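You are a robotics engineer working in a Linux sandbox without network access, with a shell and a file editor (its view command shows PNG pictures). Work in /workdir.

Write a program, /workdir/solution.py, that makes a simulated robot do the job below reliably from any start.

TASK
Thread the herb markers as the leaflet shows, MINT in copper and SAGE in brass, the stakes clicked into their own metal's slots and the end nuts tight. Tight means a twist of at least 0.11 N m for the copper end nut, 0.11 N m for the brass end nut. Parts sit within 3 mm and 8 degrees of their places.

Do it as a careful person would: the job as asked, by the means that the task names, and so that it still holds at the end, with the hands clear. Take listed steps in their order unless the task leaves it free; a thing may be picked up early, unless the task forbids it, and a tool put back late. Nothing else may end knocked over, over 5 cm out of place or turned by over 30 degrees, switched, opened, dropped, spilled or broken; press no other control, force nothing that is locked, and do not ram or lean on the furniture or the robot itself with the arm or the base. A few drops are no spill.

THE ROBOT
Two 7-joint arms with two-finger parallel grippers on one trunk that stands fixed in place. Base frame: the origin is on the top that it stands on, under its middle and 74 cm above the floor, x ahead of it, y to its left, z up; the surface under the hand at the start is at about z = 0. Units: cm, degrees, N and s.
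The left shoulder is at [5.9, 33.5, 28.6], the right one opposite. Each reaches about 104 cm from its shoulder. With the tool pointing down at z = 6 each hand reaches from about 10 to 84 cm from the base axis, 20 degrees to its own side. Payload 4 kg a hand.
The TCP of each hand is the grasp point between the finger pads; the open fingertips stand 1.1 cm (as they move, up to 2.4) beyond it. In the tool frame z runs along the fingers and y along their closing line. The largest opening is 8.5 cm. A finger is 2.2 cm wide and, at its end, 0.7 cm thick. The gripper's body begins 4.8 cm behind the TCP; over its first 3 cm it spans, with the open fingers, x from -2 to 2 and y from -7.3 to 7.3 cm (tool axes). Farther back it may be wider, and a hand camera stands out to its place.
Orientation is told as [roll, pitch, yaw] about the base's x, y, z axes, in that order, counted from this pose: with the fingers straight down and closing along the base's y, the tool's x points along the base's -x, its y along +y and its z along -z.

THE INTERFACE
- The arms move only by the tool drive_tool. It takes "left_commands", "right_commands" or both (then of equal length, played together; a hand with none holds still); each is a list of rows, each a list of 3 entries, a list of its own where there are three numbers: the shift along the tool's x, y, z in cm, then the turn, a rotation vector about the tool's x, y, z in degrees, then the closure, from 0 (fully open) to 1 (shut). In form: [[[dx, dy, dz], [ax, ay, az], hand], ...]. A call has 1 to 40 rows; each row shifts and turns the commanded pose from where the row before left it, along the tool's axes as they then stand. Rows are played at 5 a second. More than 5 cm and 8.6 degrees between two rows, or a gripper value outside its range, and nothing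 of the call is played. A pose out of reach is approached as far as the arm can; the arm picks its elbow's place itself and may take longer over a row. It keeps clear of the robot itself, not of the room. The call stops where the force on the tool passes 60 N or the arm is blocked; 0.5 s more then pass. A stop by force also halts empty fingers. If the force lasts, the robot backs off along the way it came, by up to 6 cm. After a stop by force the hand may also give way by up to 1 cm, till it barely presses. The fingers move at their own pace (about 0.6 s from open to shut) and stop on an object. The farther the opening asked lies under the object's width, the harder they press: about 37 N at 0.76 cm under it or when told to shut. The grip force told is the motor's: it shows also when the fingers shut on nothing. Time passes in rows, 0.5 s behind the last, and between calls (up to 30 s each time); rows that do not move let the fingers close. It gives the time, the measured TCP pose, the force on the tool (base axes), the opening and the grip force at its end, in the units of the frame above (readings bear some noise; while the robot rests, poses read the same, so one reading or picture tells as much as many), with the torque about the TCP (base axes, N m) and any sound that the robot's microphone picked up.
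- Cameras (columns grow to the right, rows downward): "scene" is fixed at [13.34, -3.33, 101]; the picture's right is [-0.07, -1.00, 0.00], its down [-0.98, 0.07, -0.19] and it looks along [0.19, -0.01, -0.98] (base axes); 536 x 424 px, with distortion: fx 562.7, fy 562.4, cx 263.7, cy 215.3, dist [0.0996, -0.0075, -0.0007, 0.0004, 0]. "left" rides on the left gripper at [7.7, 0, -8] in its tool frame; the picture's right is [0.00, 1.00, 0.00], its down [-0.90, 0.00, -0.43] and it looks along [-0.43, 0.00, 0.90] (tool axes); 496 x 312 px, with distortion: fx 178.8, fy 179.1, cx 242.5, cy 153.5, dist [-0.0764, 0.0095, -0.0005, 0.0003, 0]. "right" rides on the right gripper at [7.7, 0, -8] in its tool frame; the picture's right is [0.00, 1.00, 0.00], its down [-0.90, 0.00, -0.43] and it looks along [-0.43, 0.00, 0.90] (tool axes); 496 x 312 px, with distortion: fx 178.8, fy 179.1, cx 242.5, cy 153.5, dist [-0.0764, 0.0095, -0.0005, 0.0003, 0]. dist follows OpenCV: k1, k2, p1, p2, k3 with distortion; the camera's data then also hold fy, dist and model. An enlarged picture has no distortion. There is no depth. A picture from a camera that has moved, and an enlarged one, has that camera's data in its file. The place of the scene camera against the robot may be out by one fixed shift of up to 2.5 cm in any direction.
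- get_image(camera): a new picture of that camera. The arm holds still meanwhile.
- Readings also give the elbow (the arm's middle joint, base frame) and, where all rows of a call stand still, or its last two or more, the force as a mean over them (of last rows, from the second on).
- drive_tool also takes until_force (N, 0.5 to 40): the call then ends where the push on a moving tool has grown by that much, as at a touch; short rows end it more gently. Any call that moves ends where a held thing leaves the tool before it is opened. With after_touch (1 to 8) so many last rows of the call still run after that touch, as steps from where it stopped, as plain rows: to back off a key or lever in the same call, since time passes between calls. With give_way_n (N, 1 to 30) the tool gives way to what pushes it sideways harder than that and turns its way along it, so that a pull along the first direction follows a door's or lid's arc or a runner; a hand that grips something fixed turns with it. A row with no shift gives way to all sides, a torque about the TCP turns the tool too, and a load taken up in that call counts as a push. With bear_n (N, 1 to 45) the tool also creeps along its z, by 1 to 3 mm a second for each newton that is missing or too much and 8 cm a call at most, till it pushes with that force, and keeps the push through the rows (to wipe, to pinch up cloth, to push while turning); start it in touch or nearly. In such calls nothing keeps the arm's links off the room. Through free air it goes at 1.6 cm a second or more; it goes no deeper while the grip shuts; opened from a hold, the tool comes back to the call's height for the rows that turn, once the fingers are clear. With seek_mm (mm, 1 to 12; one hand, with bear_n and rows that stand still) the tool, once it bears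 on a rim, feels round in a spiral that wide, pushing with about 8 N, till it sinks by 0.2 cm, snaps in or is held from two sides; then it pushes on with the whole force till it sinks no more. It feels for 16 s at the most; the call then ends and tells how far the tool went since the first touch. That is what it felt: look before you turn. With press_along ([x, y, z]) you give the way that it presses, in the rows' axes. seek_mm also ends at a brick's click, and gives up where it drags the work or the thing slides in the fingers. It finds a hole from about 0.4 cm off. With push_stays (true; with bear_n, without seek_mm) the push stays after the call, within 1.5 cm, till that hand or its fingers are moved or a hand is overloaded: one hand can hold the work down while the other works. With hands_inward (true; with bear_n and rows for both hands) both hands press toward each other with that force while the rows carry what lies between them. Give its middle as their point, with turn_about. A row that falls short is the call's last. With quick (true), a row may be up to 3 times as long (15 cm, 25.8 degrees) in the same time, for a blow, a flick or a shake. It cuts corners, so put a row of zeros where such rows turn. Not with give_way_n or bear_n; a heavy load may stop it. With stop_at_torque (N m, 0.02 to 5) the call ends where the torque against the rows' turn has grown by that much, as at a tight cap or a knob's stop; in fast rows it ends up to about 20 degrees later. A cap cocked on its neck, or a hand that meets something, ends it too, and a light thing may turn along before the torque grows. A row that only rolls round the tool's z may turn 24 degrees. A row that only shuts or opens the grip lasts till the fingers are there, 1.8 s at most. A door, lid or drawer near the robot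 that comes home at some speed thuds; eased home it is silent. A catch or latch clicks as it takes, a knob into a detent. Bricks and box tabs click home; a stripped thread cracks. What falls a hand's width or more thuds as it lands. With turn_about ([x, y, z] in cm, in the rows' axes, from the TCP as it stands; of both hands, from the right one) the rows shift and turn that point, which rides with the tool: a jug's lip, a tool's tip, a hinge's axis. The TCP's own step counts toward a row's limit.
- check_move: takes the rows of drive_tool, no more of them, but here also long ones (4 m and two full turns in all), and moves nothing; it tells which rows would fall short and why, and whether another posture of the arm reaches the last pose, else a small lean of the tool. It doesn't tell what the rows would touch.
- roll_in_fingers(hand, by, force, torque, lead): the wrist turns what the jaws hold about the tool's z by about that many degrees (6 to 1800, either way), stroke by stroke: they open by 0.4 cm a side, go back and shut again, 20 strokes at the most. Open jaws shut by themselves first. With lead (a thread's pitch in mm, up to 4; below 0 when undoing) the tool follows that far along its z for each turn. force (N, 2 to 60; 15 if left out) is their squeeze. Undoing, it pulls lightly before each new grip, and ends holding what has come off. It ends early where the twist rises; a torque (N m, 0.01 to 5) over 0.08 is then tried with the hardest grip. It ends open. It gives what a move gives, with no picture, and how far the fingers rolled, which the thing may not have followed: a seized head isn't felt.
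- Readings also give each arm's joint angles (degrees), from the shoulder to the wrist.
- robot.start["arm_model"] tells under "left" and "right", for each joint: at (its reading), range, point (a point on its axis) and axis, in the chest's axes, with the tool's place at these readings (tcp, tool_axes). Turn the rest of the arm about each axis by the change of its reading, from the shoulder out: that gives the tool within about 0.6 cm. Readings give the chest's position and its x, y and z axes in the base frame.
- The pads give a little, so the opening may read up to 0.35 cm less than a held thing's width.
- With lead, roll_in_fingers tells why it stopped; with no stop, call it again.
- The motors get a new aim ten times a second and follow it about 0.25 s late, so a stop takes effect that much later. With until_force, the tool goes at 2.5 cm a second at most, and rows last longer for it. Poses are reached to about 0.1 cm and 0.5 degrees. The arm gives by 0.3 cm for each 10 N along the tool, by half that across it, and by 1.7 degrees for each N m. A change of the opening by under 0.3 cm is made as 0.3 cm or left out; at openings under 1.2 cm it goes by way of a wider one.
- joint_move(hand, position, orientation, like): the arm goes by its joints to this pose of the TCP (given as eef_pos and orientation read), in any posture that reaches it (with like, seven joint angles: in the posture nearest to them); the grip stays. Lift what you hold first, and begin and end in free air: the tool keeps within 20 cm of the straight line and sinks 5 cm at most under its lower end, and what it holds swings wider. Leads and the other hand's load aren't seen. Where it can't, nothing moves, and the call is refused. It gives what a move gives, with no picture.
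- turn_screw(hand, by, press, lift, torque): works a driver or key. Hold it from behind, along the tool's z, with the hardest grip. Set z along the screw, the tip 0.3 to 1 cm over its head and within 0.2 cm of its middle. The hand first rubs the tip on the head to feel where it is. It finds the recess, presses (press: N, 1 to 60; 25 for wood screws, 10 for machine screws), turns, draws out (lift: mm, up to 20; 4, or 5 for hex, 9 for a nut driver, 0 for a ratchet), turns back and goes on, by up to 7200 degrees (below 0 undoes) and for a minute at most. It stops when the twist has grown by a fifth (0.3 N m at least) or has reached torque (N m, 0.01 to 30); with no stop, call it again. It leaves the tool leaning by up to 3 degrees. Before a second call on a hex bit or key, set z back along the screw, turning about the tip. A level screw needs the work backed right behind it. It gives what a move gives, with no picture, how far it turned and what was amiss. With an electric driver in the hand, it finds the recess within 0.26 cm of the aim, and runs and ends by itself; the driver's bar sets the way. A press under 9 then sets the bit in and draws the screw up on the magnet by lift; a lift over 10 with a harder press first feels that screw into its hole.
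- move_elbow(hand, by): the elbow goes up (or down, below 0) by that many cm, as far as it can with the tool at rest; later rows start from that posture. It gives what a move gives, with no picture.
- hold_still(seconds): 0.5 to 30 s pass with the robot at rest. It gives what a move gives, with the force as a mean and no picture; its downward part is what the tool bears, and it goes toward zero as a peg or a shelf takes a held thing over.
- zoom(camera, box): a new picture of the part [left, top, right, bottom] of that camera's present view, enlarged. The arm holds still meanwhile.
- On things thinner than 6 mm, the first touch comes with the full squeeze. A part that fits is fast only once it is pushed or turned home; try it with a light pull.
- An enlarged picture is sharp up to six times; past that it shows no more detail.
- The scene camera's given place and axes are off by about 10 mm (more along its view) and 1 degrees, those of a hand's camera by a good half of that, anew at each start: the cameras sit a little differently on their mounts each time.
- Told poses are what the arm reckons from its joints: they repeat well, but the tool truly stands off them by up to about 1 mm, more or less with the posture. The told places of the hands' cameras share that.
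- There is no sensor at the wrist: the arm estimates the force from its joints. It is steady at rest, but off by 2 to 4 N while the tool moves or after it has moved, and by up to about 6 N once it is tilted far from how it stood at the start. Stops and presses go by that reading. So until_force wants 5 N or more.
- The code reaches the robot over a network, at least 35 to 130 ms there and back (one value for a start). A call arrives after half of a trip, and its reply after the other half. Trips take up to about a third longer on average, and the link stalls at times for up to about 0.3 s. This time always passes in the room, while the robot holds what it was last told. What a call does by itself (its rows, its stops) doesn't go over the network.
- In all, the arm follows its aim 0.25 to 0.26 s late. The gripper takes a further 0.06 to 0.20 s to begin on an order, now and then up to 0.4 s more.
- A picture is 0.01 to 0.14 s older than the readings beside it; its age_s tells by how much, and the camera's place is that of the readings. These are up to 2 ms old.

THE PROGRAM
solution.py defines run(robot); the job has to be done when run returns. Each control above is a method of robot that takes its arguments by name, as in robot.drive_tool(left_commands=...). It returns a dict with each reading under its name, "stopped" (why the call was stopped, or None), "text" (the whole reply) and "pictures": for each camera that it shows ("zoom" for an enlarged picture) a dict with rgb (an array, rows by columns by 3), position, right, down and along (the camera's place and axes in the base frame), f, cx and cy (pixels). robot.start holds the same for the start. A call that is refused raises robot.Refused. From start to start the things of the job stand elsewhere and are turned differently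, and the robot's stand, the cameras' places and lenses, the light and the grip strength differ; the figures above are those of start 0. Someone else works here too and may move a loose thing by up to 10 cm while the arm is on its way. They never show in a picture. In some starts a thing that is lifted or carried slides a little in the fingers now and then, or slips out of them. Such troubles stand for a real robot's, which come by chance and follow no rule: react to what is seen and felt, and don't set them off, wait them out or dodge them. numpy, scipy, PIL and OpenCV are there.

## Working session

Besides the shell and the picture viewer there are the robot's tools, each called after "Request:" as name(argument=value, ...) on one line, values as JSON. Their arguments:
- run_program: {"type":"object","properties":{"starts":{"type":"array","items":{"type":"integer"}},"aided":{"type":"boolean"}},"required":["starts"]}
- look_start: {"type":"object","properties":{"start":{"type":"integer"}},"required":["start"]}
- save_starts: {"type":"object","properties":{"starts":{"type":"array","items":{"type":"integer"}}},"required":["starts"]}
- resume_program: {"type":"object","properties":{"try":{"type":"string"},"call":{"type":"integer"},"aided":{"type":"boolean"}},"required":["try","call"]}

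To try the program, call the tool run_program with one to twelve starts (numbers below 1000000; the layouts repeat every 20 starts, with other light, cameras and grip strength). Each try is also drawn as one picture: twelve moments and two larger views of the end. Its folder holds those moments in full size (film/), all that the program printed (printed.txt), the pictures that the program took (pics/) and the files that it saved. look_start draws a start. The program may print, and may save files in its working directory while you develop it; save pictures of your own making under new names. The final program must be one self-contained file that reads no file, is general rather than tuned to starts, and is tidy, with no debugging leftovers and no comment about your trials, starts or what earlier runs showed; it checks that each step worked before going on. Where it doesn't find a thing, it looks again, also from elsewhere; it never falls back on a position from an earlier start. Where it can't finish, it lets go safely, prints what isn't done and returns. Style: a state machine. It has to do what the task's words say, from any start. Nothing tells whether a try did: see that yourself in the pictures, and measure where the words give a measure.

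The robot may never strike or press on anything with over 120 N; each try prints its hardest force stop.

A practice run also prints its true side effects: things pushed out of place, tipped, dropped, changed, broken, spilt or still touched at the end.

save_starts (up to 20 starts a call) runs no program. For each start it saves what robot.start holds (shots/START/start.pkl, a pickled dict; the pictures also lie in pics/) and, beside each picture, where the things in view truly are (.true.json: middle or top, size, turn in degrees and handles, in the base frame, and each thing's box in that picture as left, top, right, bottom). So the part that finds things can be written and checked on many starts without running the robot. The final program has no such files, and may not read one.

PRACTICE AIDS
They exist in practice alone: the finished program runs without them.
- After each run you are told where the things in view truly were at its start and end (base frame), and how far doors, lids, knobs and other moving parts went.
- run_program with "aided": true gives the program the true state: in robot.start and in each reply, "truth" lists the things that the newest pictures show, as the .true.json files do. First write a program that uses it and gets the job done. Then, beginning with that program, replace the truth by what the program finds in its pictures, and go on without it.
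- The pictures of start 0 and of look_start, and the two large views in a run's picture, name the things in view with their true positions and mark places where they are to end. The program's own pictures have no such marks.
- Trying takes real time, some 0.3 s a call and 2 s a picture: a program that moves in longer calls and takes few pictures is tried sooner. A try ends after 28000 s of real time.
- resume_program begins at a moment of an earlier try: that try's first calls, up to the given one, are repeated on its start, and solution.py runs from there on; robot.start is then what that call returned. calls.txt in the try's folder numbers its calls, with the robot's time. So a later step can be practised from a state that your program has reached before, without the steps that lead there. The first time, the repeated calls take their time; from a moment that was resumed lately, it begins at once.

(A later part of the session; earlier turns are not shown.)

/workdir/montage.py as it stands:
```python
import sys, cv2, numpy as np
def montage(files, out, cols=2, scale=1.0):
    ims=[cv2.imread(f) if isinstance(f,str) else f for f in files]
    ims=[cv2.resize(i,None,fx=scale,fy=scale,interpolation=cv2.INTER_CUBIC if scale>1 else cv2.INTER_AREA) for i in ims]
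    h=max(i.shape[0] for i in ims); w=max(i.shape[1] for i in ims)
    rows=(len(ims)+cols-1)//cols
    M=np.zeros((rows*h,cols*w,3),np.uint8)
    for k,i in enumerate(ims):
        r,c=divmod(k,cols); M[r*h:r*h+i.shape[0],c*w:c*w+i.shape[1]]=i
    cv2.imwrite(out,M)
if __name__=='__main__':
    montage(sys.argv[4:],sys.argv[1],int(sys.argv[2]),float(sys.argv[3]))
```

View /workdir/v/m.png

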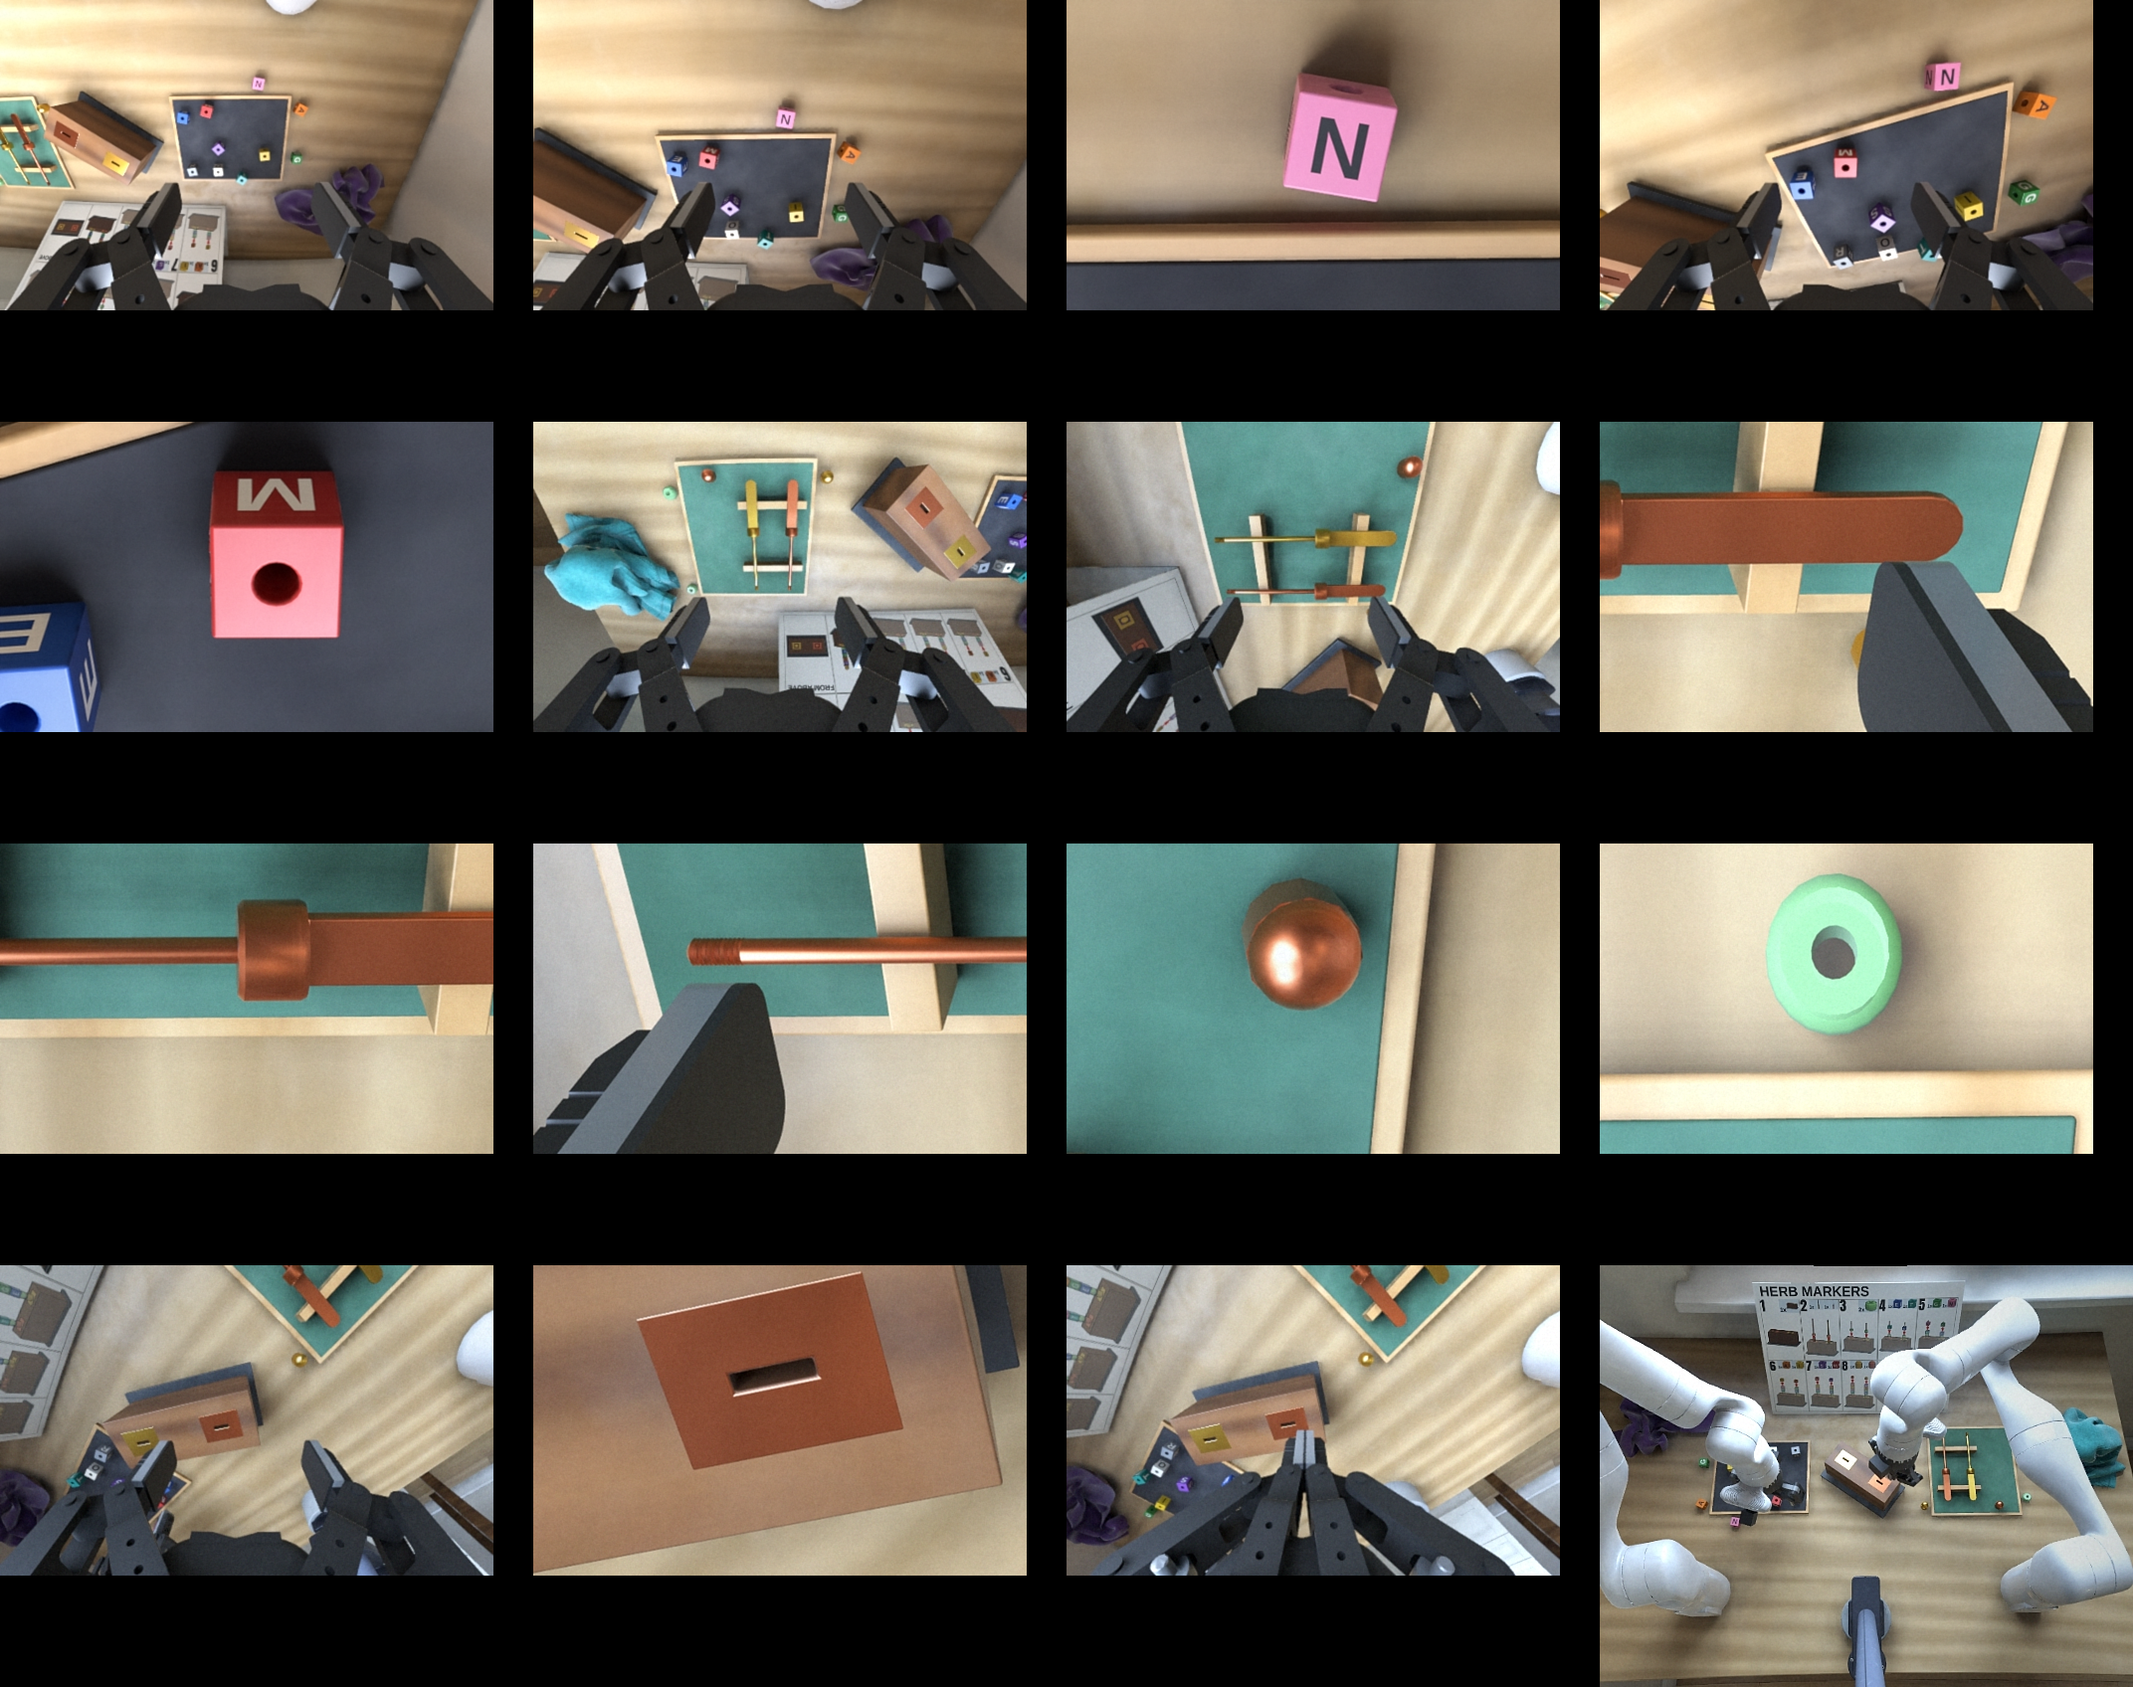

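```bash
cd /workdir
python3 - <<'E'
import pickle, numpy as np
from scipy.spatial.transform import Rotation as Rot
np.set_printoptions(precision=2,suppress=True,linewidth=150)
for s in (0,1):
  st=pickle.load(open(f'shots/{s}/start.pkl','rb'))
  for h in ('left','right'):
    m=st['arm_model'][h]; P=np.array(m['point']); A=np.array(m['axis']); tcp=np.array(m['tcp']); T=np.array(m['tool_axes']).T
    for i in range(7):
        R=Rot.from_rotvec(-np.radians(m['at'][i])*A[i]/np.linalg.norm(A[i])).as_matrix()
        P[i+1:]=(P[i+1:]-P[i])@R.T+P[i]; A[i+1:]=A[i+1:]@R.T; tcp=R@(tcp-P[i])+P[i]; T=R@T
    print(h); print(np.c_[P,A]); print(tcp,T.T.ravel())
E
```

```text
left
[[  6.    33.   -12.83   0.     0.    -1.  ]
 [  6.01  33.54  -0.     0.     1.     0.  ]
 [  6.    34.18  21.04   0.    -0.     1.  ]
 [  6.01  33.53  42.08   0.     1.     0.  ]
 [  6.01  32.89  62.92   0.     0.     1.  ]
 [  6.01  32.89  73.52   0.     1.     0.  ]
 [  6.02  32.86  90.26   0.    -0.     1.  ]]
[  6.02  32.86 104.47] [-1.  0.  0. -0. -1. -0.  0. -0.  1.]
right
[[  6.   -33.   -12.83   0.     0.     1.  ]
 [  6.   -33.54   0.     0.     1.     0.  ]
 [  6.   -34.17  21.04  -0.    -0.    -1.  ]
 [  6.01 -33.53  42.08   0.     1.    -0.  ]
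 [  6.   -32.89  62.92  -0.    -0.    -1.  ]
 [  6.01 -32.88  73.51   0.     1.    -0.  ]
 [  6.01 -32.85  90.26  -0.    -0.    -1.  ]]
[  6.02 -32.86 104.46] [-1.  0.  0. -0. -1.  0.  0.  0.  1.]
left
[[  6.    33.   -12.83   0.     0.    -1.  ]
 [  6.    33.54   0.    -0.     1.     0.  ]
 [  6.    34.17  21.04   0.     0.     1.  ]
 [  6.    33.53  42.08  -0.     1.     0.  ]
 [  6.    32.9   62.93  -0.    -0.     1.  ]
 [  6.    32.88  73.52   0.     1.     0.  ]
 [  5.99  32.86  90.26  -0.    -0.     1.  ]]
[  5.99  32.86 104.47] [-1. -0. -0.  0. -1. -0. -0. -0.  1.]
right
[[  6.   -33.   -12.83   0.     0.     1.  ]
 [  6.   -33.54   0.     0.     1.     0.  ]
 [  6.   -34.18  21.04   0.    -0.    -1.  ]
 [  6.   -33.54  42.08   0.     1.     0.  ]
 [  6.01 -32.91  62.93   0.     0.    -1.  ]
 [  6.01 -32.88  73.52   0.     1.     0.  ]
 [  6.01 -32.88  90.26   0.     0.    -1.  ]]
[  6.   -32.89 104.47] [-1.  0. -0. -0. -1. -0. -0. -0.  1.]
```

```bash
cd /workdir; cat > dev/a_geom.py <<'E'
"""Threads the herb markers: MINT on the copper stake, SAGE on the brass one.

Lengths are in cm, angles in degrees and forces in N. Poses are 4 x 4 matrices.
"""
import itertools

import cv2
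import numpy as np
from scipy import ndimage
from scipy.spatial.transform import Rotation

X, Y, Z = np.eye(3)
HANDS = ("left", "right")


# ---------------------------------------------------------------- geometry

def unit(v):
    v = np.asarray(v, float)
    return v / np.maximum(np.linalg.norm(v, axis=-1, keepdims=True), 1e-12)


def turn(axis, degrees):
    """The rotation matrix (or matrices) for a turn about an axis."""
    return Rotation.from_rotvec(np.multiply.outer(np.radians(degrees), unit(axis))).as_matrix()


def pose(rotation=np.eye(3), place=(0.0, 0.0, 0.0)):
    out = np.eye(4)
    out[:3, :3], out[:3, 3] = rotation, place
    return out


def inverse(frame):
    return pose(frame[:3, :3].T, -frame[:3, :3].T @ frame[:3, 3])


def carry(frame, points):
    return np.asarray(points, float) @ frame[:3, :3].T + frame[:3, 3]


def shifted(frame, by):
    return pose(frame[:3, :3], frame[:3, 3] + by)


def nudge(step):
    """The pose for a small step: a shift, then a rotation vector in radians."""
    return pose(Rotation.from_rotvec(step[3:]).as_matrix(), step[:3])


def angle_between(a, b):
    return float(np.degrees(np.arccos(np.clip(unit(a) @ unit(b), -1, 1))))


def turn_between(a, b):
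    return float(np.degrees(Rotation.from_matrix(a[:3, :3].T @ b[:3, :3]).magnitude()))


def heading(v):
    return float(np.degrees(np.arctan2(v[1], v[0])))


def wrap(degrees, period=360.0):
    return (degrees + period / 2) % period - period / 2


def swing(a, b):
    """The shortest rotation that takes direction a to direction b."""
    axis = np.cross(a, b)
    if np.linalg.norm(axis) < 1e-9:
        axis = np.cross(a, X if abs(unit(a)[0]) < 0.9 else Y)
    return turn(axis, angle_between(a, b))


def grid(*axes):
    return np.stack(np.meshgrid(*axes, indexing="ij"), -1).reshape(-1, len(axes))


DOWN = np.diag([-1.0, 1.0, -1.0])


def downward(yaw, lean=0.0):
    """A tool orientation with the fingers down; a lean above 0 raises the camera's side."""
    return turn(Z, yaw) @ DOWN @ turn(Y, lean)
E
cat > dev/b_arm.py <<'E'


# ---------------------------------------------------------------- the arms' kinematics

class Arm:
    """An arm as a chain of turns about z, y, z, y, z, y, z from its stretched-up posture."""

    def __init__(self, model, chest):
        points, axes = carry(chest, model["point"]), unit(model["axis"]) @ chest[:3, :3].T
        points = np.vstack([points, carry(chest, model["tcp"])])
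        for i, reading in enumerate(model["at"]):
            undo = turn(axes[i], -reading)
            points[i + 1:] = (points[i + 1:] - points[i]) @ undo.T + points[i]
            axes[i + 1:] = axes[i + 1:] @ undo.T
        self.signs = np.sign(axes.sum(axis=1))
        self.limits = np.array(model["range"], float)
        self.shoulder = np.array([points[0, 0], points[0, 1], points[1, 2]])
        self.links = np.diff(points[[1, 3, 5, 7], 2])
        self.side = np.sign(self.shoulder[1])

    def forward(self, joints):
        """Elbows, wrists and tool poses for rows of joint angles."""
        a = np.atleast_2d(joints) * self.signs
        upper = turn(Z, a[:, 0]) @ turn(Y, a[:, 1]) @ turn(Z, a[:, 2])
        lower = upper @ turn(Y, a[:, 3])
        hand = lower @ turn(Z, a[:, 4]) @ turn(Y, a[:, 5]) @ turn(Z, a[:, 6] + 180)
        elbows = self.shoulder + self.links[0] * upper[:, :, 2]
        wrists = elbows + self.links[1] * lower[:, :, 2]
        tools = np.tile(np.eye(4), (len(a), 1, 1))
        tools[:, :3, :3], tools[:, :3, 3] = hand, wrists + self.links[2] * hand[:, :, 2]
        return elbows, wrists, tools

    def postures(self, tool, swivels):
        """Joint angles for a tool pose, one row for each outward swivel of the elbow."""
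        first, second, last = self.links
        reach = tool[:3, 3] - last * tool[:3, 2] - self.shoulder
        far, line = np.linalg.norm(reach), unit(reach)
        bend = np.arccos(np.clip((far ** 2 - first ** 2 - second ** 2) / (2 * first * second), -1, 1))
        along = np.clip((far ** 2 + first ** 2 - second ** 2) / (2 * far * first), -1, 1)
        out = turn(line, -self.side * np.asarray(swivels, float)) @ unit(Z - line * line[2])
        upper_z = along * line + np.sqrt(1 - along ** 2) * out
        hinge = unit(np.cross(out, line))
        upper = np.stack([np.cross(hinge, upper_z), hinge, upper_z], axis=-1)
        lower = upper @ turn(Y, np.degrees(bend))
        hand = lower.transpose(0, 2, 1) @ tool[:3, :3] @ turn(Z, 180)
        bends = np.full((len(upper), 1), np.degrees(bend))
        return np.hstack([self.zyz(upper), bends, self.zyz(hand)]) * self.signs

    @staticmethod
    def zyz(m):
        return np.degrees(np.stack([np.arctan2(m[:, 1, 2], m[:, 0, 2]), np.arccos(np.clip(m[:, 2, 2], -1, 1)),
                                    np.arctan2(m[:, 2, 1], -m[:, 2, 0])], axis=-1))

    def slack(self, joints):
        """How many degrees each joint has to spare."""
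        return np.minimum(joints - self.limits[:, 0], self.limits[:, 1] - joints)
E
cat dev/a_geom.py dev/b_arm.py - > /tmp/t.py <<'E'
import pickle
np.set_printoptions(precision=1,suppress=True,linewidth=150)
st=pickle.load(open('shots/3/start.pkl','rb'))
for h in HANDS:
    A=Arm(st['arm_model'][h],pose(np.array(st['chest axes']).T,st['chest position']))
    e,w,t=A.forward(st[h+'_joint angles']); print(e,st[h+'_elbow'],t[0,:3,3],st[h+'_eef_pos'],t[0,:3,:3].ravel())
    Q=A.postures(t[0],[-20,0,20,40]); print(Q, st[h+'_joint angles']); print(A.forward(Q)[2][:,:3,3],A.forward(Q)[0])
print(downward(0,30))
E
python3 /tmp/t.py
cat > dev/x1.py <<'E'

import pickle, time
np.set_printoptions(precision=2,suppress=True,linewidth=170)
class B:
    def __init__(s,robot):
        s.r=robot; s.last=st=robot.start; s.grip={'left':0.,'right':0.}; s.log=[]
        s.arm={h:Arm(st['arm_model'][h],pose(np.array(st['chest axes']).T,st['chest position'])) for h in HANDS}
    def tool(s,h):
        return pose(Rotation.from_euler('xyz',s.last[h+'_orientation'],degrees=True).as_matrix()@DOWN,s.last[h+'_eef_pos'])
    def rep(s,w,h,T):
        t=s.tool(h); extra=[l for l in s.last['text'].split('\n') if ':' not in l or not l.split(':')[0] in s.last]
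        print(w,h,'at',t[:3,3],'err',t[:3,3]-T[:3,3],np.degrees(Rotation.from_matrix(t[:3,:3]@T[:3,:3].T).as_rotvec()),'F',s.last[h+'_wrist_force'],'gap',s.last[h+'_finger_gap'],s.last['stopped'],s.last[h+'_joint angles'],'t',s.last['time_s'],[e for e in extra if 'joints allow' not in e])
    def rows(s,h,T,step=3.,ang=8.):
        a=s.tool(h); rv=Rotation.from_matrix(a[:3,:3].T@T[:3,:3]).as_rotvec(); d=T[:3,3]-a[:3,3]
        n=int(max(1,np.ceil(np.linalg.norm(d)/step),np.ceil(np.degrees(np.linalg.norm(rv))/ang)))
        out=[];Rk=a[:3,:3]
        for k in range(n):
            out.append([list(Rk.T@d/n),list(np.degrees(rv/n)),s.grip[h]]); Rk=Rk@Rotation.from_rotvec(rv/n).as_matrix()
        return out
    def go(s,h,T,step=3.,**kw):
        s.last=s.r.drive_tool(**{h+'_commands':s.rows(h,T,step)},**kw); s.rep('go',h,T); return s.last
    def jm(s,h,T,sw=None):
        A=s.arm[h]; sws=np.arange(-40,81,10.) if sw is None else np.array([sw]); Q=A.postures(T,sws)
        sl=np.minimum(A.slack(Q),30); k=np.argmax(sl.sum(1)+3*sl.min(1)-.2*abs(sws-20)); q=Q[k]
        print(' want',q,sws[k])
        try: s.last=s.r.joint_move(hand=h,position=list(T[:3,3]),orientation=list(Rotation.from_matrix(T[:3,:3]@DOWN.T).as_euler('xyz',degrees=True)),like=list(q))
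        except s.r.Refused as e: print('REFUSED',e); return
        s.rep('jm',h,T)
    def gap(s,h,g):
        s.grip[h]=1-g/8.5; s.last=s.r.drive_tool(**{h+'_commands':[[[0,0,0],[0,0,0],s.grip[h]]]}); print('gap',g,s.last[h+'_finger_gap'],s.last[h+'_grip_force'],s.last['time_s'])
    def pic(s,c):
        r=s.r.get_image(camera=c); p=r['pictures'][c]; s.log.append((c,dict(r,pictures=None),p)); return p
    def zoom(s,c,box):
        r=s.r.zoom(camera=c,box=[int(b) for b in box]); p=r['pictures']['zoom']; s.log.append((c,dict(r,pictures=None),p)); return p
    def zat(s,c,P,w=84):
        d=carry(inverse(s.tool(c)),P)-[7.7,0,-8]
        x=d[1]; y=d@[-.903,0,-.43]; z=d@[-.43,0,.903]
        x/=z;y/=z;r2=x*x+y*y;k=1-.0764*r2+.0095*r2*r2
        u=242.5+178.8*x*k; v=153.5+179.1*y*k; h=w*312/496
        return s.zoom(c,[max(0,u-w/2),max(0,v-h/2),min(496,u+w/2),min(312,v+h/2)])
    def save(s): pickle.dump(s.log,open('log.pkl','wb'))
E
cat dev/a_geom.py dev/b_arm.py dev/x1.py - > solution.py <<'E'
def run(robot):
    b=B(robot)
    T=pose(downward(0),[35,-22,25]); b.jm('right',T)
    b.last=robot.hold_still(seconds=1); b.rep('still','right',T)
    for k in range(3):
        b.last=robot.drive_tool(right_commands=[[[0,0,0],[0,0,0],0]]); b.rep('zero','right',T)
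    for k in range(4):
        b.last=robot.drive_tool(right_commands=[[[0,0.03,0],[0,0,0],0]]); T=shifted(T,[0,.03,0]); b.rep('small','right',T)
    for k in range(2):
        b.last=robot.drive_tool(right_commands=[[[0,0,2.],[0,0,0],0]]*2); T=shifted(T,[0,0,-4]); b.rep('down','right',T)
        b.last=robot.hold_still(seconds=1); b.rep('still','right',T)
    for k in range(3): b.go('right',T)
    b.gap('right',3.0); b.gap('right',1.8)
    b.jm('right',pose(downward(0),[35,-12,25]))
    b.jm('left',pose(downward(90,-60),[35,14,32]))
    b.jm('left',pose(downward(-90,-64),[35,14,30]))
    b.pic('left')
    b.go('right',pose(downward(-90),[35,-12,25]))
    b.pic('left')
    b.gap('right',8.5); b.pic('left'); b.pic('scene')
    b.jm('left',pose(downward(0),[35,25,30]))
    b.jm('right',pose(downward(-150,-30),[25,-10,25]))
    b.pic('right')
    b.save()
E
```

```text
[[23.3 45.4 64.9]] [22.21, 46.0, 65.19] [42.2 21.1 27.9] [40.72, 21.3, 28.55] [-1.  0. -0.  0.  1.  0.  0.  0. -1.]
[[ 61.8  18.5  57.7  98.4 -16.3  72.3 179.6]
 [ 18.2  11.9  -0.   98.4   0.   69.8 161.8]
 [-25.3  18.5 -57.7  98.4  16.3  72.3 143.9]
 [-35.7  30.5 -82.7  98.4  30.8  79.2 127.8]] [-35.7, 30.4, -82.5, 98.4, 30.7, 79.1, 127.9]
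[[42.2 21.1 27.9]
 [42.2 21.1 27.9]
 [42.2 21.1 27.9]
 [42.2 21.1 27.9]] [[12.3 21.2 68.5]
 [14.2 30.3 69.7]
 [18.  38.7 68.5]
 [23.3 45.5 64.8]]
[[ 25.2 -47.4  63.1]] [24.2, -47.91, 63.5] [ 48.8 -26.6  32.7] [47.36, -26.64, 33.47] [-1.  0.  0.  0.  1.  0. -0.  0. -1.]
[[  40.1   21.5   46.5   82.5  -15.5   82.6 -173.6]
 [   8.6   16.9   -0.    82.5   -0.    80.6  171.4]
 [ -22.9   21.5  -46.5   82.5   15.5   82.6  156.5]
 [ -35.4   31.2  -74.3   82.5   29.9   88.4  142.6]] [-36.8, 34.8, -80.9, 82.5, 34.3, 91.0, 138.5]
[[ 48.8 -26.6  32.7]
 [ 48.8 -26.6  32.7]
 [ 48.8 -26.6  32.7]
 [ 48.8 -26.6  32.7]] [[ 17.8 -23.1  67.7]
 [ 18.1 -31.2  68.8]
 [ 20.2 -39.   67.7]
 [ 23.8 -45.6  64.5]]
[[-0.9  0.  -0.5]
 [ 0.   1.   0. ]
 [ 0.5  0.  -0.9]]
```

```bash
cd /workdir; cat > dev/b_arm.py <<'E'


# ---------------------------------------------------------------- the arms' kinematics

class Arm:
    """An arm as a chain of turns about z, y, z, y, z, y, z from its stretched-up posture."""

    def __init__(self, model, chest):
        points, axes = carry(chest, model["point"]), unit(model["axis"]) @ chest[:3, :3].T
        points = np.vstack([points, carry(chest, model["tcp"])])
        for i, reading in enumerate(model["at"]):
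            undo = turn(axes[i], -reading)
            points[i + 1:] = (points[i + 1:] - points[i]) @ undo.T + points[i]
            axes[i + 1:] = axes[i + 1:] @ undo.T
        self.signs = np.sign(axes.sum(axis=1))
        self.limits = np.array(model["range"], float)
        self.shoulder = np.array([points[0, 0], points[0, 1], points[1, 2]])
        self.links = np.diff(points[[1, 3, 5, 7], 2])
        self.offsets = np.diff(points[[0, 2, 4], 1])
        self.side = np.sign(self.shoulder[1])

    def forward(self, joints):
        """Elbows, wrists and tool poses for rows of joint angles."""
        a = np.atleast_2d(joints) * self.signs
        base = turn(Z, a[:, 0])
        upper = base @ turn(Y, a[:, 1]) @ turn(Z, a[:, 2])
        lower = upper @ turn(Y, a[:, 3])
        hand = lower @ turn(Z, a[:, 4]) @ turn(Y, a[:, 5]) @ turn(Z, a[:, 6] + 180)
        elbows = self.shoulder + self.offsets[0] * base[:, :, 1] + self.links[0] * upper[:, :, 2]
        wrists = elbows + self.offsets[1] * upper[:, :, 1] + self.links[1] * lower[:, :, 2]
        tools = np.tile(np.eye(4), (len(a), 1, 1))
        tools[:, :3, :3], tools[:, :3, 3] = hand, wrists + self.links[2] * hand[:, :, 2]
        return elbows, wrists, tools

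    def postures(self, tool, swivels):
        """Joint angles for a tool pose, one row for each outward swivel of the elbow."""
        first, second, last = self.links
        swivels = -self.side * np.radians(swivels)[:, None]
        wrist = reach = np.tile(tool[:3, 3] - last * tool[:3, 2] - self.shoulder, (len(swivels), 1))
        for _ in range(2):
            far, line = np.linalg.norm(reach, axis=1, keepdims=True), unit(reach)
            along = np.clip((far ** 2 + first ** 2 - second ** 2) / (2 * far * first), -1, 1)
            up = unit(Z - line * line[:, 2:])
            out = np.cos(swivels) * up + np.sin(swivels) * np.cross(line, up)
            upper_z, hinge = along * line + np.sqrt(1 - along ** 2) * out, np.cross(out, line)
            reach = wrist - self.offsets[0] * unit(np.cross(Z, upper_z)) - self.offsets[1] * hinge
        bend = np.degrees(np.arccos(np.clip((far ** 2 - first ** 2 - second ** 2) / (2 * first * second), -1, 1)))
        upper = np.stack([np.cross(hinge, upper_z), hinge, upper_z], axis=-1)
        hand = (upper @ turn(Y, bend[:, 0])).transpose(0, 2, 1) @ tool[:3, :3] @ turn(Z, 180)
        return np.hstack([self.zyz(upper), bend, self.zyz(hand)]) * self.signs

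    @staticmethod
    def zyz(m):
        return np.degrees(np.stack([np.arctan2(m[:, 1, 2], m[:, 0, 2]), np.arccos(np.clip(m[:, 2, 2], -1, 1)),
                                    np.arctan2(m[:, 2, 1], -m[:, 2, 0])], axis=-1))

    def slack(self, joints):
        """How many degrees each joint has to spare."""
        return np.minimum(joints - self.limits[:, 0], self.limits[:, 1] - joints)
E
cat dev/a_geom.py dev/b_arm.py - > /tmp/t.py <<'E'
import pickle
np.set_printoptions(precision=1,suppress=True,linewidth=150)
st=pickle.load(open('shots/3/start.pkl','rb'))
for h in HANDS:
    A=Arm(st['arm_model'][h],pose(np.array(st['chest axes']).T,st['chest position']))
    e,w,t=A.forward(st[h+'_joint angles']); print(e,st[h+'_elbow'],t[0,:3,3],st[h+'_eef_pos'])
    Q=A.postures(t[0],[-20,0,20,40]); print(Q[-1], st[h+'_joint angles']); print(A.forward(Q)[2][:,:3,3].ravel())
E
python3 /tmp/t.py
python3 - <<'E'
s=open('/workdir/solution.py').read(); run=s[s.index('def run(robot)'):].replace("    b.jm('left',pose(downward(90,-60),[35,14,32]))\n","")
open('/workdir/solution.py','w').write(''.join(open('/workdir/dev/'+f).read() for f in ('a_geom.py','b_arm.py','x1.py'))+run)
E
```

```text
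[[22.6 46.4 64.9]] [22.21, 46.0, 65.19] [40.7 21.3 28.5] [40.72, 21.3, 28.55]
[-35.7  30.5 -82.5  98.3  30.8  79.2 127.9] [-35.7, 30.4, -82.5, 98.4, 30.7, 79.1, 127.9]
[40.7 21.2 28.5 40.7 21.3 28.5 40.8 21.3 28.5 40.8 21.3 28.5]
[[ 24.5 -48.3  63.1]] [24.2, -47.91, 63.5] [ 47.4 -26.7  33.4] [47.36, -26.64, 33.47]
[-35.6  31.2 -74.4  82.4  29.9  88.5 142.8] [-36.8, 34.8, -80.9, 82.5, 34.3, 91.0, 138.5]
[ 47.4 -26.7  33.5  47.4 -26.7  33.4  47.4 -26.7  33.5  47.5 -26.8  33.5]
```

Request:
run_program(starts=[3])

```text
start 3: the program ran to its end; ended at 49 s after 29 calls; force stops 0; side effects: none; picture: runs/005_start3/film.png
truly, at the start (base frame, cm): threading jig middle [30.3, 0.3, 3.7], turned 54.0 degrees; round glass bead middle [42.3, -36.2, 0.6], turned 81.0 degrees; teal letter bead middle [39.4, 25.6, 1.7], turned -124.0 degrees; pink letter bead middle [20.9, 28.4, 0.9], turned -100.0 degrees; yellow letter bead middle [33.9, 30.0, 1.7], turned -174.0 degrees; red letter bead middle [25.4, 19.5, 1.7], turned -17.0 degrees; round glass bead middle [26.0, -36.4, 0.6], turned -95.0 degrees; blue letter bead middle [26.5, 15.2, 1.7], turned 168.0 degrees; green letter bead middle [35.1, 36.7, 0.9], turned 177.0 degrees; orange letter bead middle [25.3, 36.1, 0.9], turned 155.0 degrees; purple letter bead middle [32.5, 21.2, 1.7], turned -51.0 degrees; copper marker stake middle [33.0, -18.5, 2.8], turned -90.0 degrees; copper end nut middle [24.0, -29.9, 1.7], turned -153.0 degrees; brass marker stake middle [33.0, -24.0, 2.8], turned -90.0 degrees; brass end nut middle [24.3, -13.6, 0.9], turned -146.0 degrees; white letter bead middle [37.4, 20.9, 1.7], turned -87.0 degrees
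truly, at the end (base frame, cm): threading jig middle [30.3, 0.3, 3.7], turned 54.0 degrees; round glass bead middle [42.3, -36.2, 0.6], turned 81.0 degrees; teal letter bead middle [39.4, 25.6, 1.7], turned -124.0 degrees; pink letter bead middle [20.9, 28.4, 0.9], turned -100.0 degrees; yellow letter bead middle [33.9, 30.0, 1.7], turned -174.0 degrees; red letter bead middle [25.4, 19.5, 1.7], turned -17.0 degrees; round glass bead middle [26.0, -36.4, 0.6], turned -95.0 degrees; blue letter bead middle [26.5, 15.2, 1.7], turned 168.0 degrees; green letter bead middle [35.1, 36.7, 0.9], turned 177.0 degrees; orange letter bead middle [25.3, 36.1, 0.9], turned 155.0 degrees; purple letter bead middle [32.5, 21.2, 1.7], turned -51.0 degrees; copper marker stake middle [33.0, -18.5, 2.8], turned -90.0 degrees; copper end nut middle [24.0, -29.9, 1.7], turned -153.0 degrees; brass marker stake middle [33.0, -24.0, 2.8], turned -90.0 degrees; brass end nut middle [24.3, -13.6, 0.9], turned -146.0 degrees; white letter bead middle [37.4, 20.9, 1.7], turned -87.0 degrees
.9, -74.0, 111.9, 16.8, 64.5, 139.8] t 8.1 []
small right at [ 35.   -21.92  24.96] err [ 0.   -0.04 -0.04] [0.1 0.  0. ] F [0.1, -0.3, -0.2] gap 8.52 None [-40.6, 15.9, -74.0, 111.9, 16.8, 64.5, 139.8] t 8.8 []
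down right at [ 34.98 -21.89  21.01] err [-0.02 -0.01  0.01] [ 0.1  0.1 -0. ] F [0.4, 0.3, 0.6] gap 8.52 None [-34.6, 19.7, -69.2, 116.7, 21.6, 58.0, 134.6] t 9.8 []
still right at [ 34.98 -21.9   21.02] err [-0.02 -0.02  0.02] [0.1 0.  0. ] F [0.6, 0.5, 0.4] gap 8.52 None [-34.7, 19.6, -69.3, 116.8, 21.6, 57.9, 134.7] t 11.3 []
down right at [ 34.96 -21.9   16.99] err [-0.04 -0.02 -0.01] [ 0.1  0.1 -0. ] F [0.4, 0.0, 0.4] gap 8.52 None [-28.5, 23.6, -63.7, 121.1, 27.3, 51.3, 128.9] t 12.3 []
still right at [ 34.96 -21.91  17.03] err [-0.04 -0.03  0.03] [0.1 0.  0. ] F [0.4, 0.0, 0.2] gap 8.52 None [-28.6, 23.6, -63.8, 121.1, 27.2, 51.2, 129.0] t 13.8 []
go right at [ 35.03 -21.81  16.94] err [ 0.03  0.07 -0.06] [ 0.2 -0.  -0.1] F [-0.1, 0.7, 0.0] gap 8.52 None [-28.3, 23.8, -63.6, 121.0, 27.4, 51.2, 128.7] t 14.6 []
go right at [ 35.02 -21.92  17.  ] err [ 0.02 -0.04  0.  ] [-0.4  0.   0. ] F [0.8, 0.8, 0.2] gap 8.52 None [-27.9, 23.6, -63.4, 120.9, 27.6, 51.6, 128.4] t 15.3 []
go right at [ 34.98 -21.92  16.99] err [-0.02 -0.04 -0.01] [0.1 0.  0. ] F [0.7, 1.5, -0.3] gap 8.52 None [-28.6, 23.6, -63.8, 121.1, 27.3, 51.2, 129.0] t 16.1 []
gap 3.0 2.96 0.1 17.4
gap 1.8 1.76 0.0 18.5
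 want [ -8.92  19.03 -57.82 104.53  17.57  66.09 125.26] 20.0
jm right at [ 35.01 -12.04  25.01] err [ 0.01 -0.04  0.01] [-0.  -0.2 -0.1] F [0.0, -0.5, 0.6] gap 1.76 None [-9.0, 18.8, -57.8, 104.7, 17.5, 65.9, 125.3] t 20.1 []
 want [-55.24  24.18 -49.15 126.33 -53.34  62.09 -46.07] 20.0
jm left at [34.95 13.98 29.99] err [-0.05 -0.02 -0.01] [-0.1  -0.04 -0.01] F [-1.0, 2.2, 2.1] gap 8.52 None [-53.5, 23.3, -46.5, 126.7, -54.3, 63.2, -44.7] t 29.6 []
go right at [ 35.03 -12.02  25.04] err [ 0.03 -0.02  0.04] [-0.1  0.3 -0.2] F [0.5, 0.4, 0.7] gap 1.76 None [5.5, 13.9, -36.9, 104.7, 9.1, 64.6, 44.3] t 32.5 []
gap 8.5 8.52 0.1 34.1
 want [-58.    20.68 -93.87 106.06  21.25  76.35 138.63] 30.0
jm left at [34.99 24.98 30.  ] err [-0.01 -0.02  0.  ] [-0.  -0.1 -0.1] F [0.2, 0.4, 2.0] gap 8.52 None [-57.6, 22.2, -95.4, 106.3, 22.7, 77.0, 136.5] t 44.1 []
 want [ 17.78  29.32 -38.61  93.84   4.67  90.05 -28.13] 20.0
jm right at [ 25.02 -10.    25.01] err [0.02 0.   0.01] [ 0.05 -0.09  0.2 ] F [-0.3, 1.3, -0.2] gap 8.52 None [19.3, 28.6, -36.0, 93.9, 3.9, 90.0, -26.6] t 48.4 []
```

```bash
cd /workdir; head -10 runs/005_start3/printed.txt | cut -c1-150; cd runs/005_start3/pics; python3 ../../../montage.py ../../../v/m.png 2 1.5 $(ls *left.png *right.png | grep -v ^000)
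```

```text
 want [-40.5   15.87 -73.75 111.7   16.87  64.74 139.99] 20.0
jm right at [ 34.97 -22.02  24.94] err [-0.03 -0.02 -0.06] [ 0.1 -0.1 -0.1] F [0.4, 0.2, -0.3] gap 8.52 None [-40.9, 15.7, -74.0, 112.0, 16.7, 64.4, 1
still right at [ 34.99 -22.01  24.96] err [-0.01 -0.01 -0.04] [0.2 0.  0. ] F [0.4, 0.2, -0.3] gap 8.52 None [-40.9, 15.8, -74.0, 111.9, 16.8, 64.5, 1
zero right at [ 34.99 -22.01  24.96] err [-0.01 -0.01 -0.04] [0.1 0.  0. ] F [0.5, 0.3, -0.1] gap 8.52 None [-40.9, 15.8, -74.0, 111.9, 16.8, 64.5, 14
zero right at [ 35.   -22.01  24.96] err [ 0.   -0.01 -0.04] [0.1 0.  0. ] F [0.5, 0.2, -0.2] gap 8.52 None [-40.9, 15.8, -74.0, 111.9, 16.8, 64.5, 14
zero right at [ 35.   -22.01  24.96] err [ 0.   -0.01 -0.04] [0.1 0.  0. ] F [0.5, 0.2, -0.2] gap 8.52 None [-40.9, 15.8, -74.0, 111.9, 16.8, 64.5, 14
small right at [ 34.99 -22.01  24.96] err [-0.01 -0.04 -0.04] [0.1 0.  0. ] F [0.4, 0.2, -0.3] gap 8.52 None [-40.9, 15.8, -74.0, 111.9, 16.8, 64.5, 1
small right at [ 35.   -21.92  24.96] err [ 0.    0.02 -0.04] [ 0.1 -0.  -0.1] F [0.3, -0.3, -0.2] gap 8.52 None [-40.6, 15.9, -73.9, 111.9, 16.8, 64.
small right at [ 35.   -21.92  24.95] err [ 0.   -0.01 -0.05] [0.2 0.  0. ] F [0.2, -0.3, -0.3] gap 8.52 None [-40.6, 15.9, -74.0, 111.9, 16.8, 64.5, 
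small right at [ 35.   -21.92  24.96] err [ 0.   -0.04 -0.04] [0.1 0.  0. ] F [0.1, -0.3, -0.2] gap 8.52 None [-40.6, 15.9, -74.0, 111.9, 16.8, 64.5, 
```

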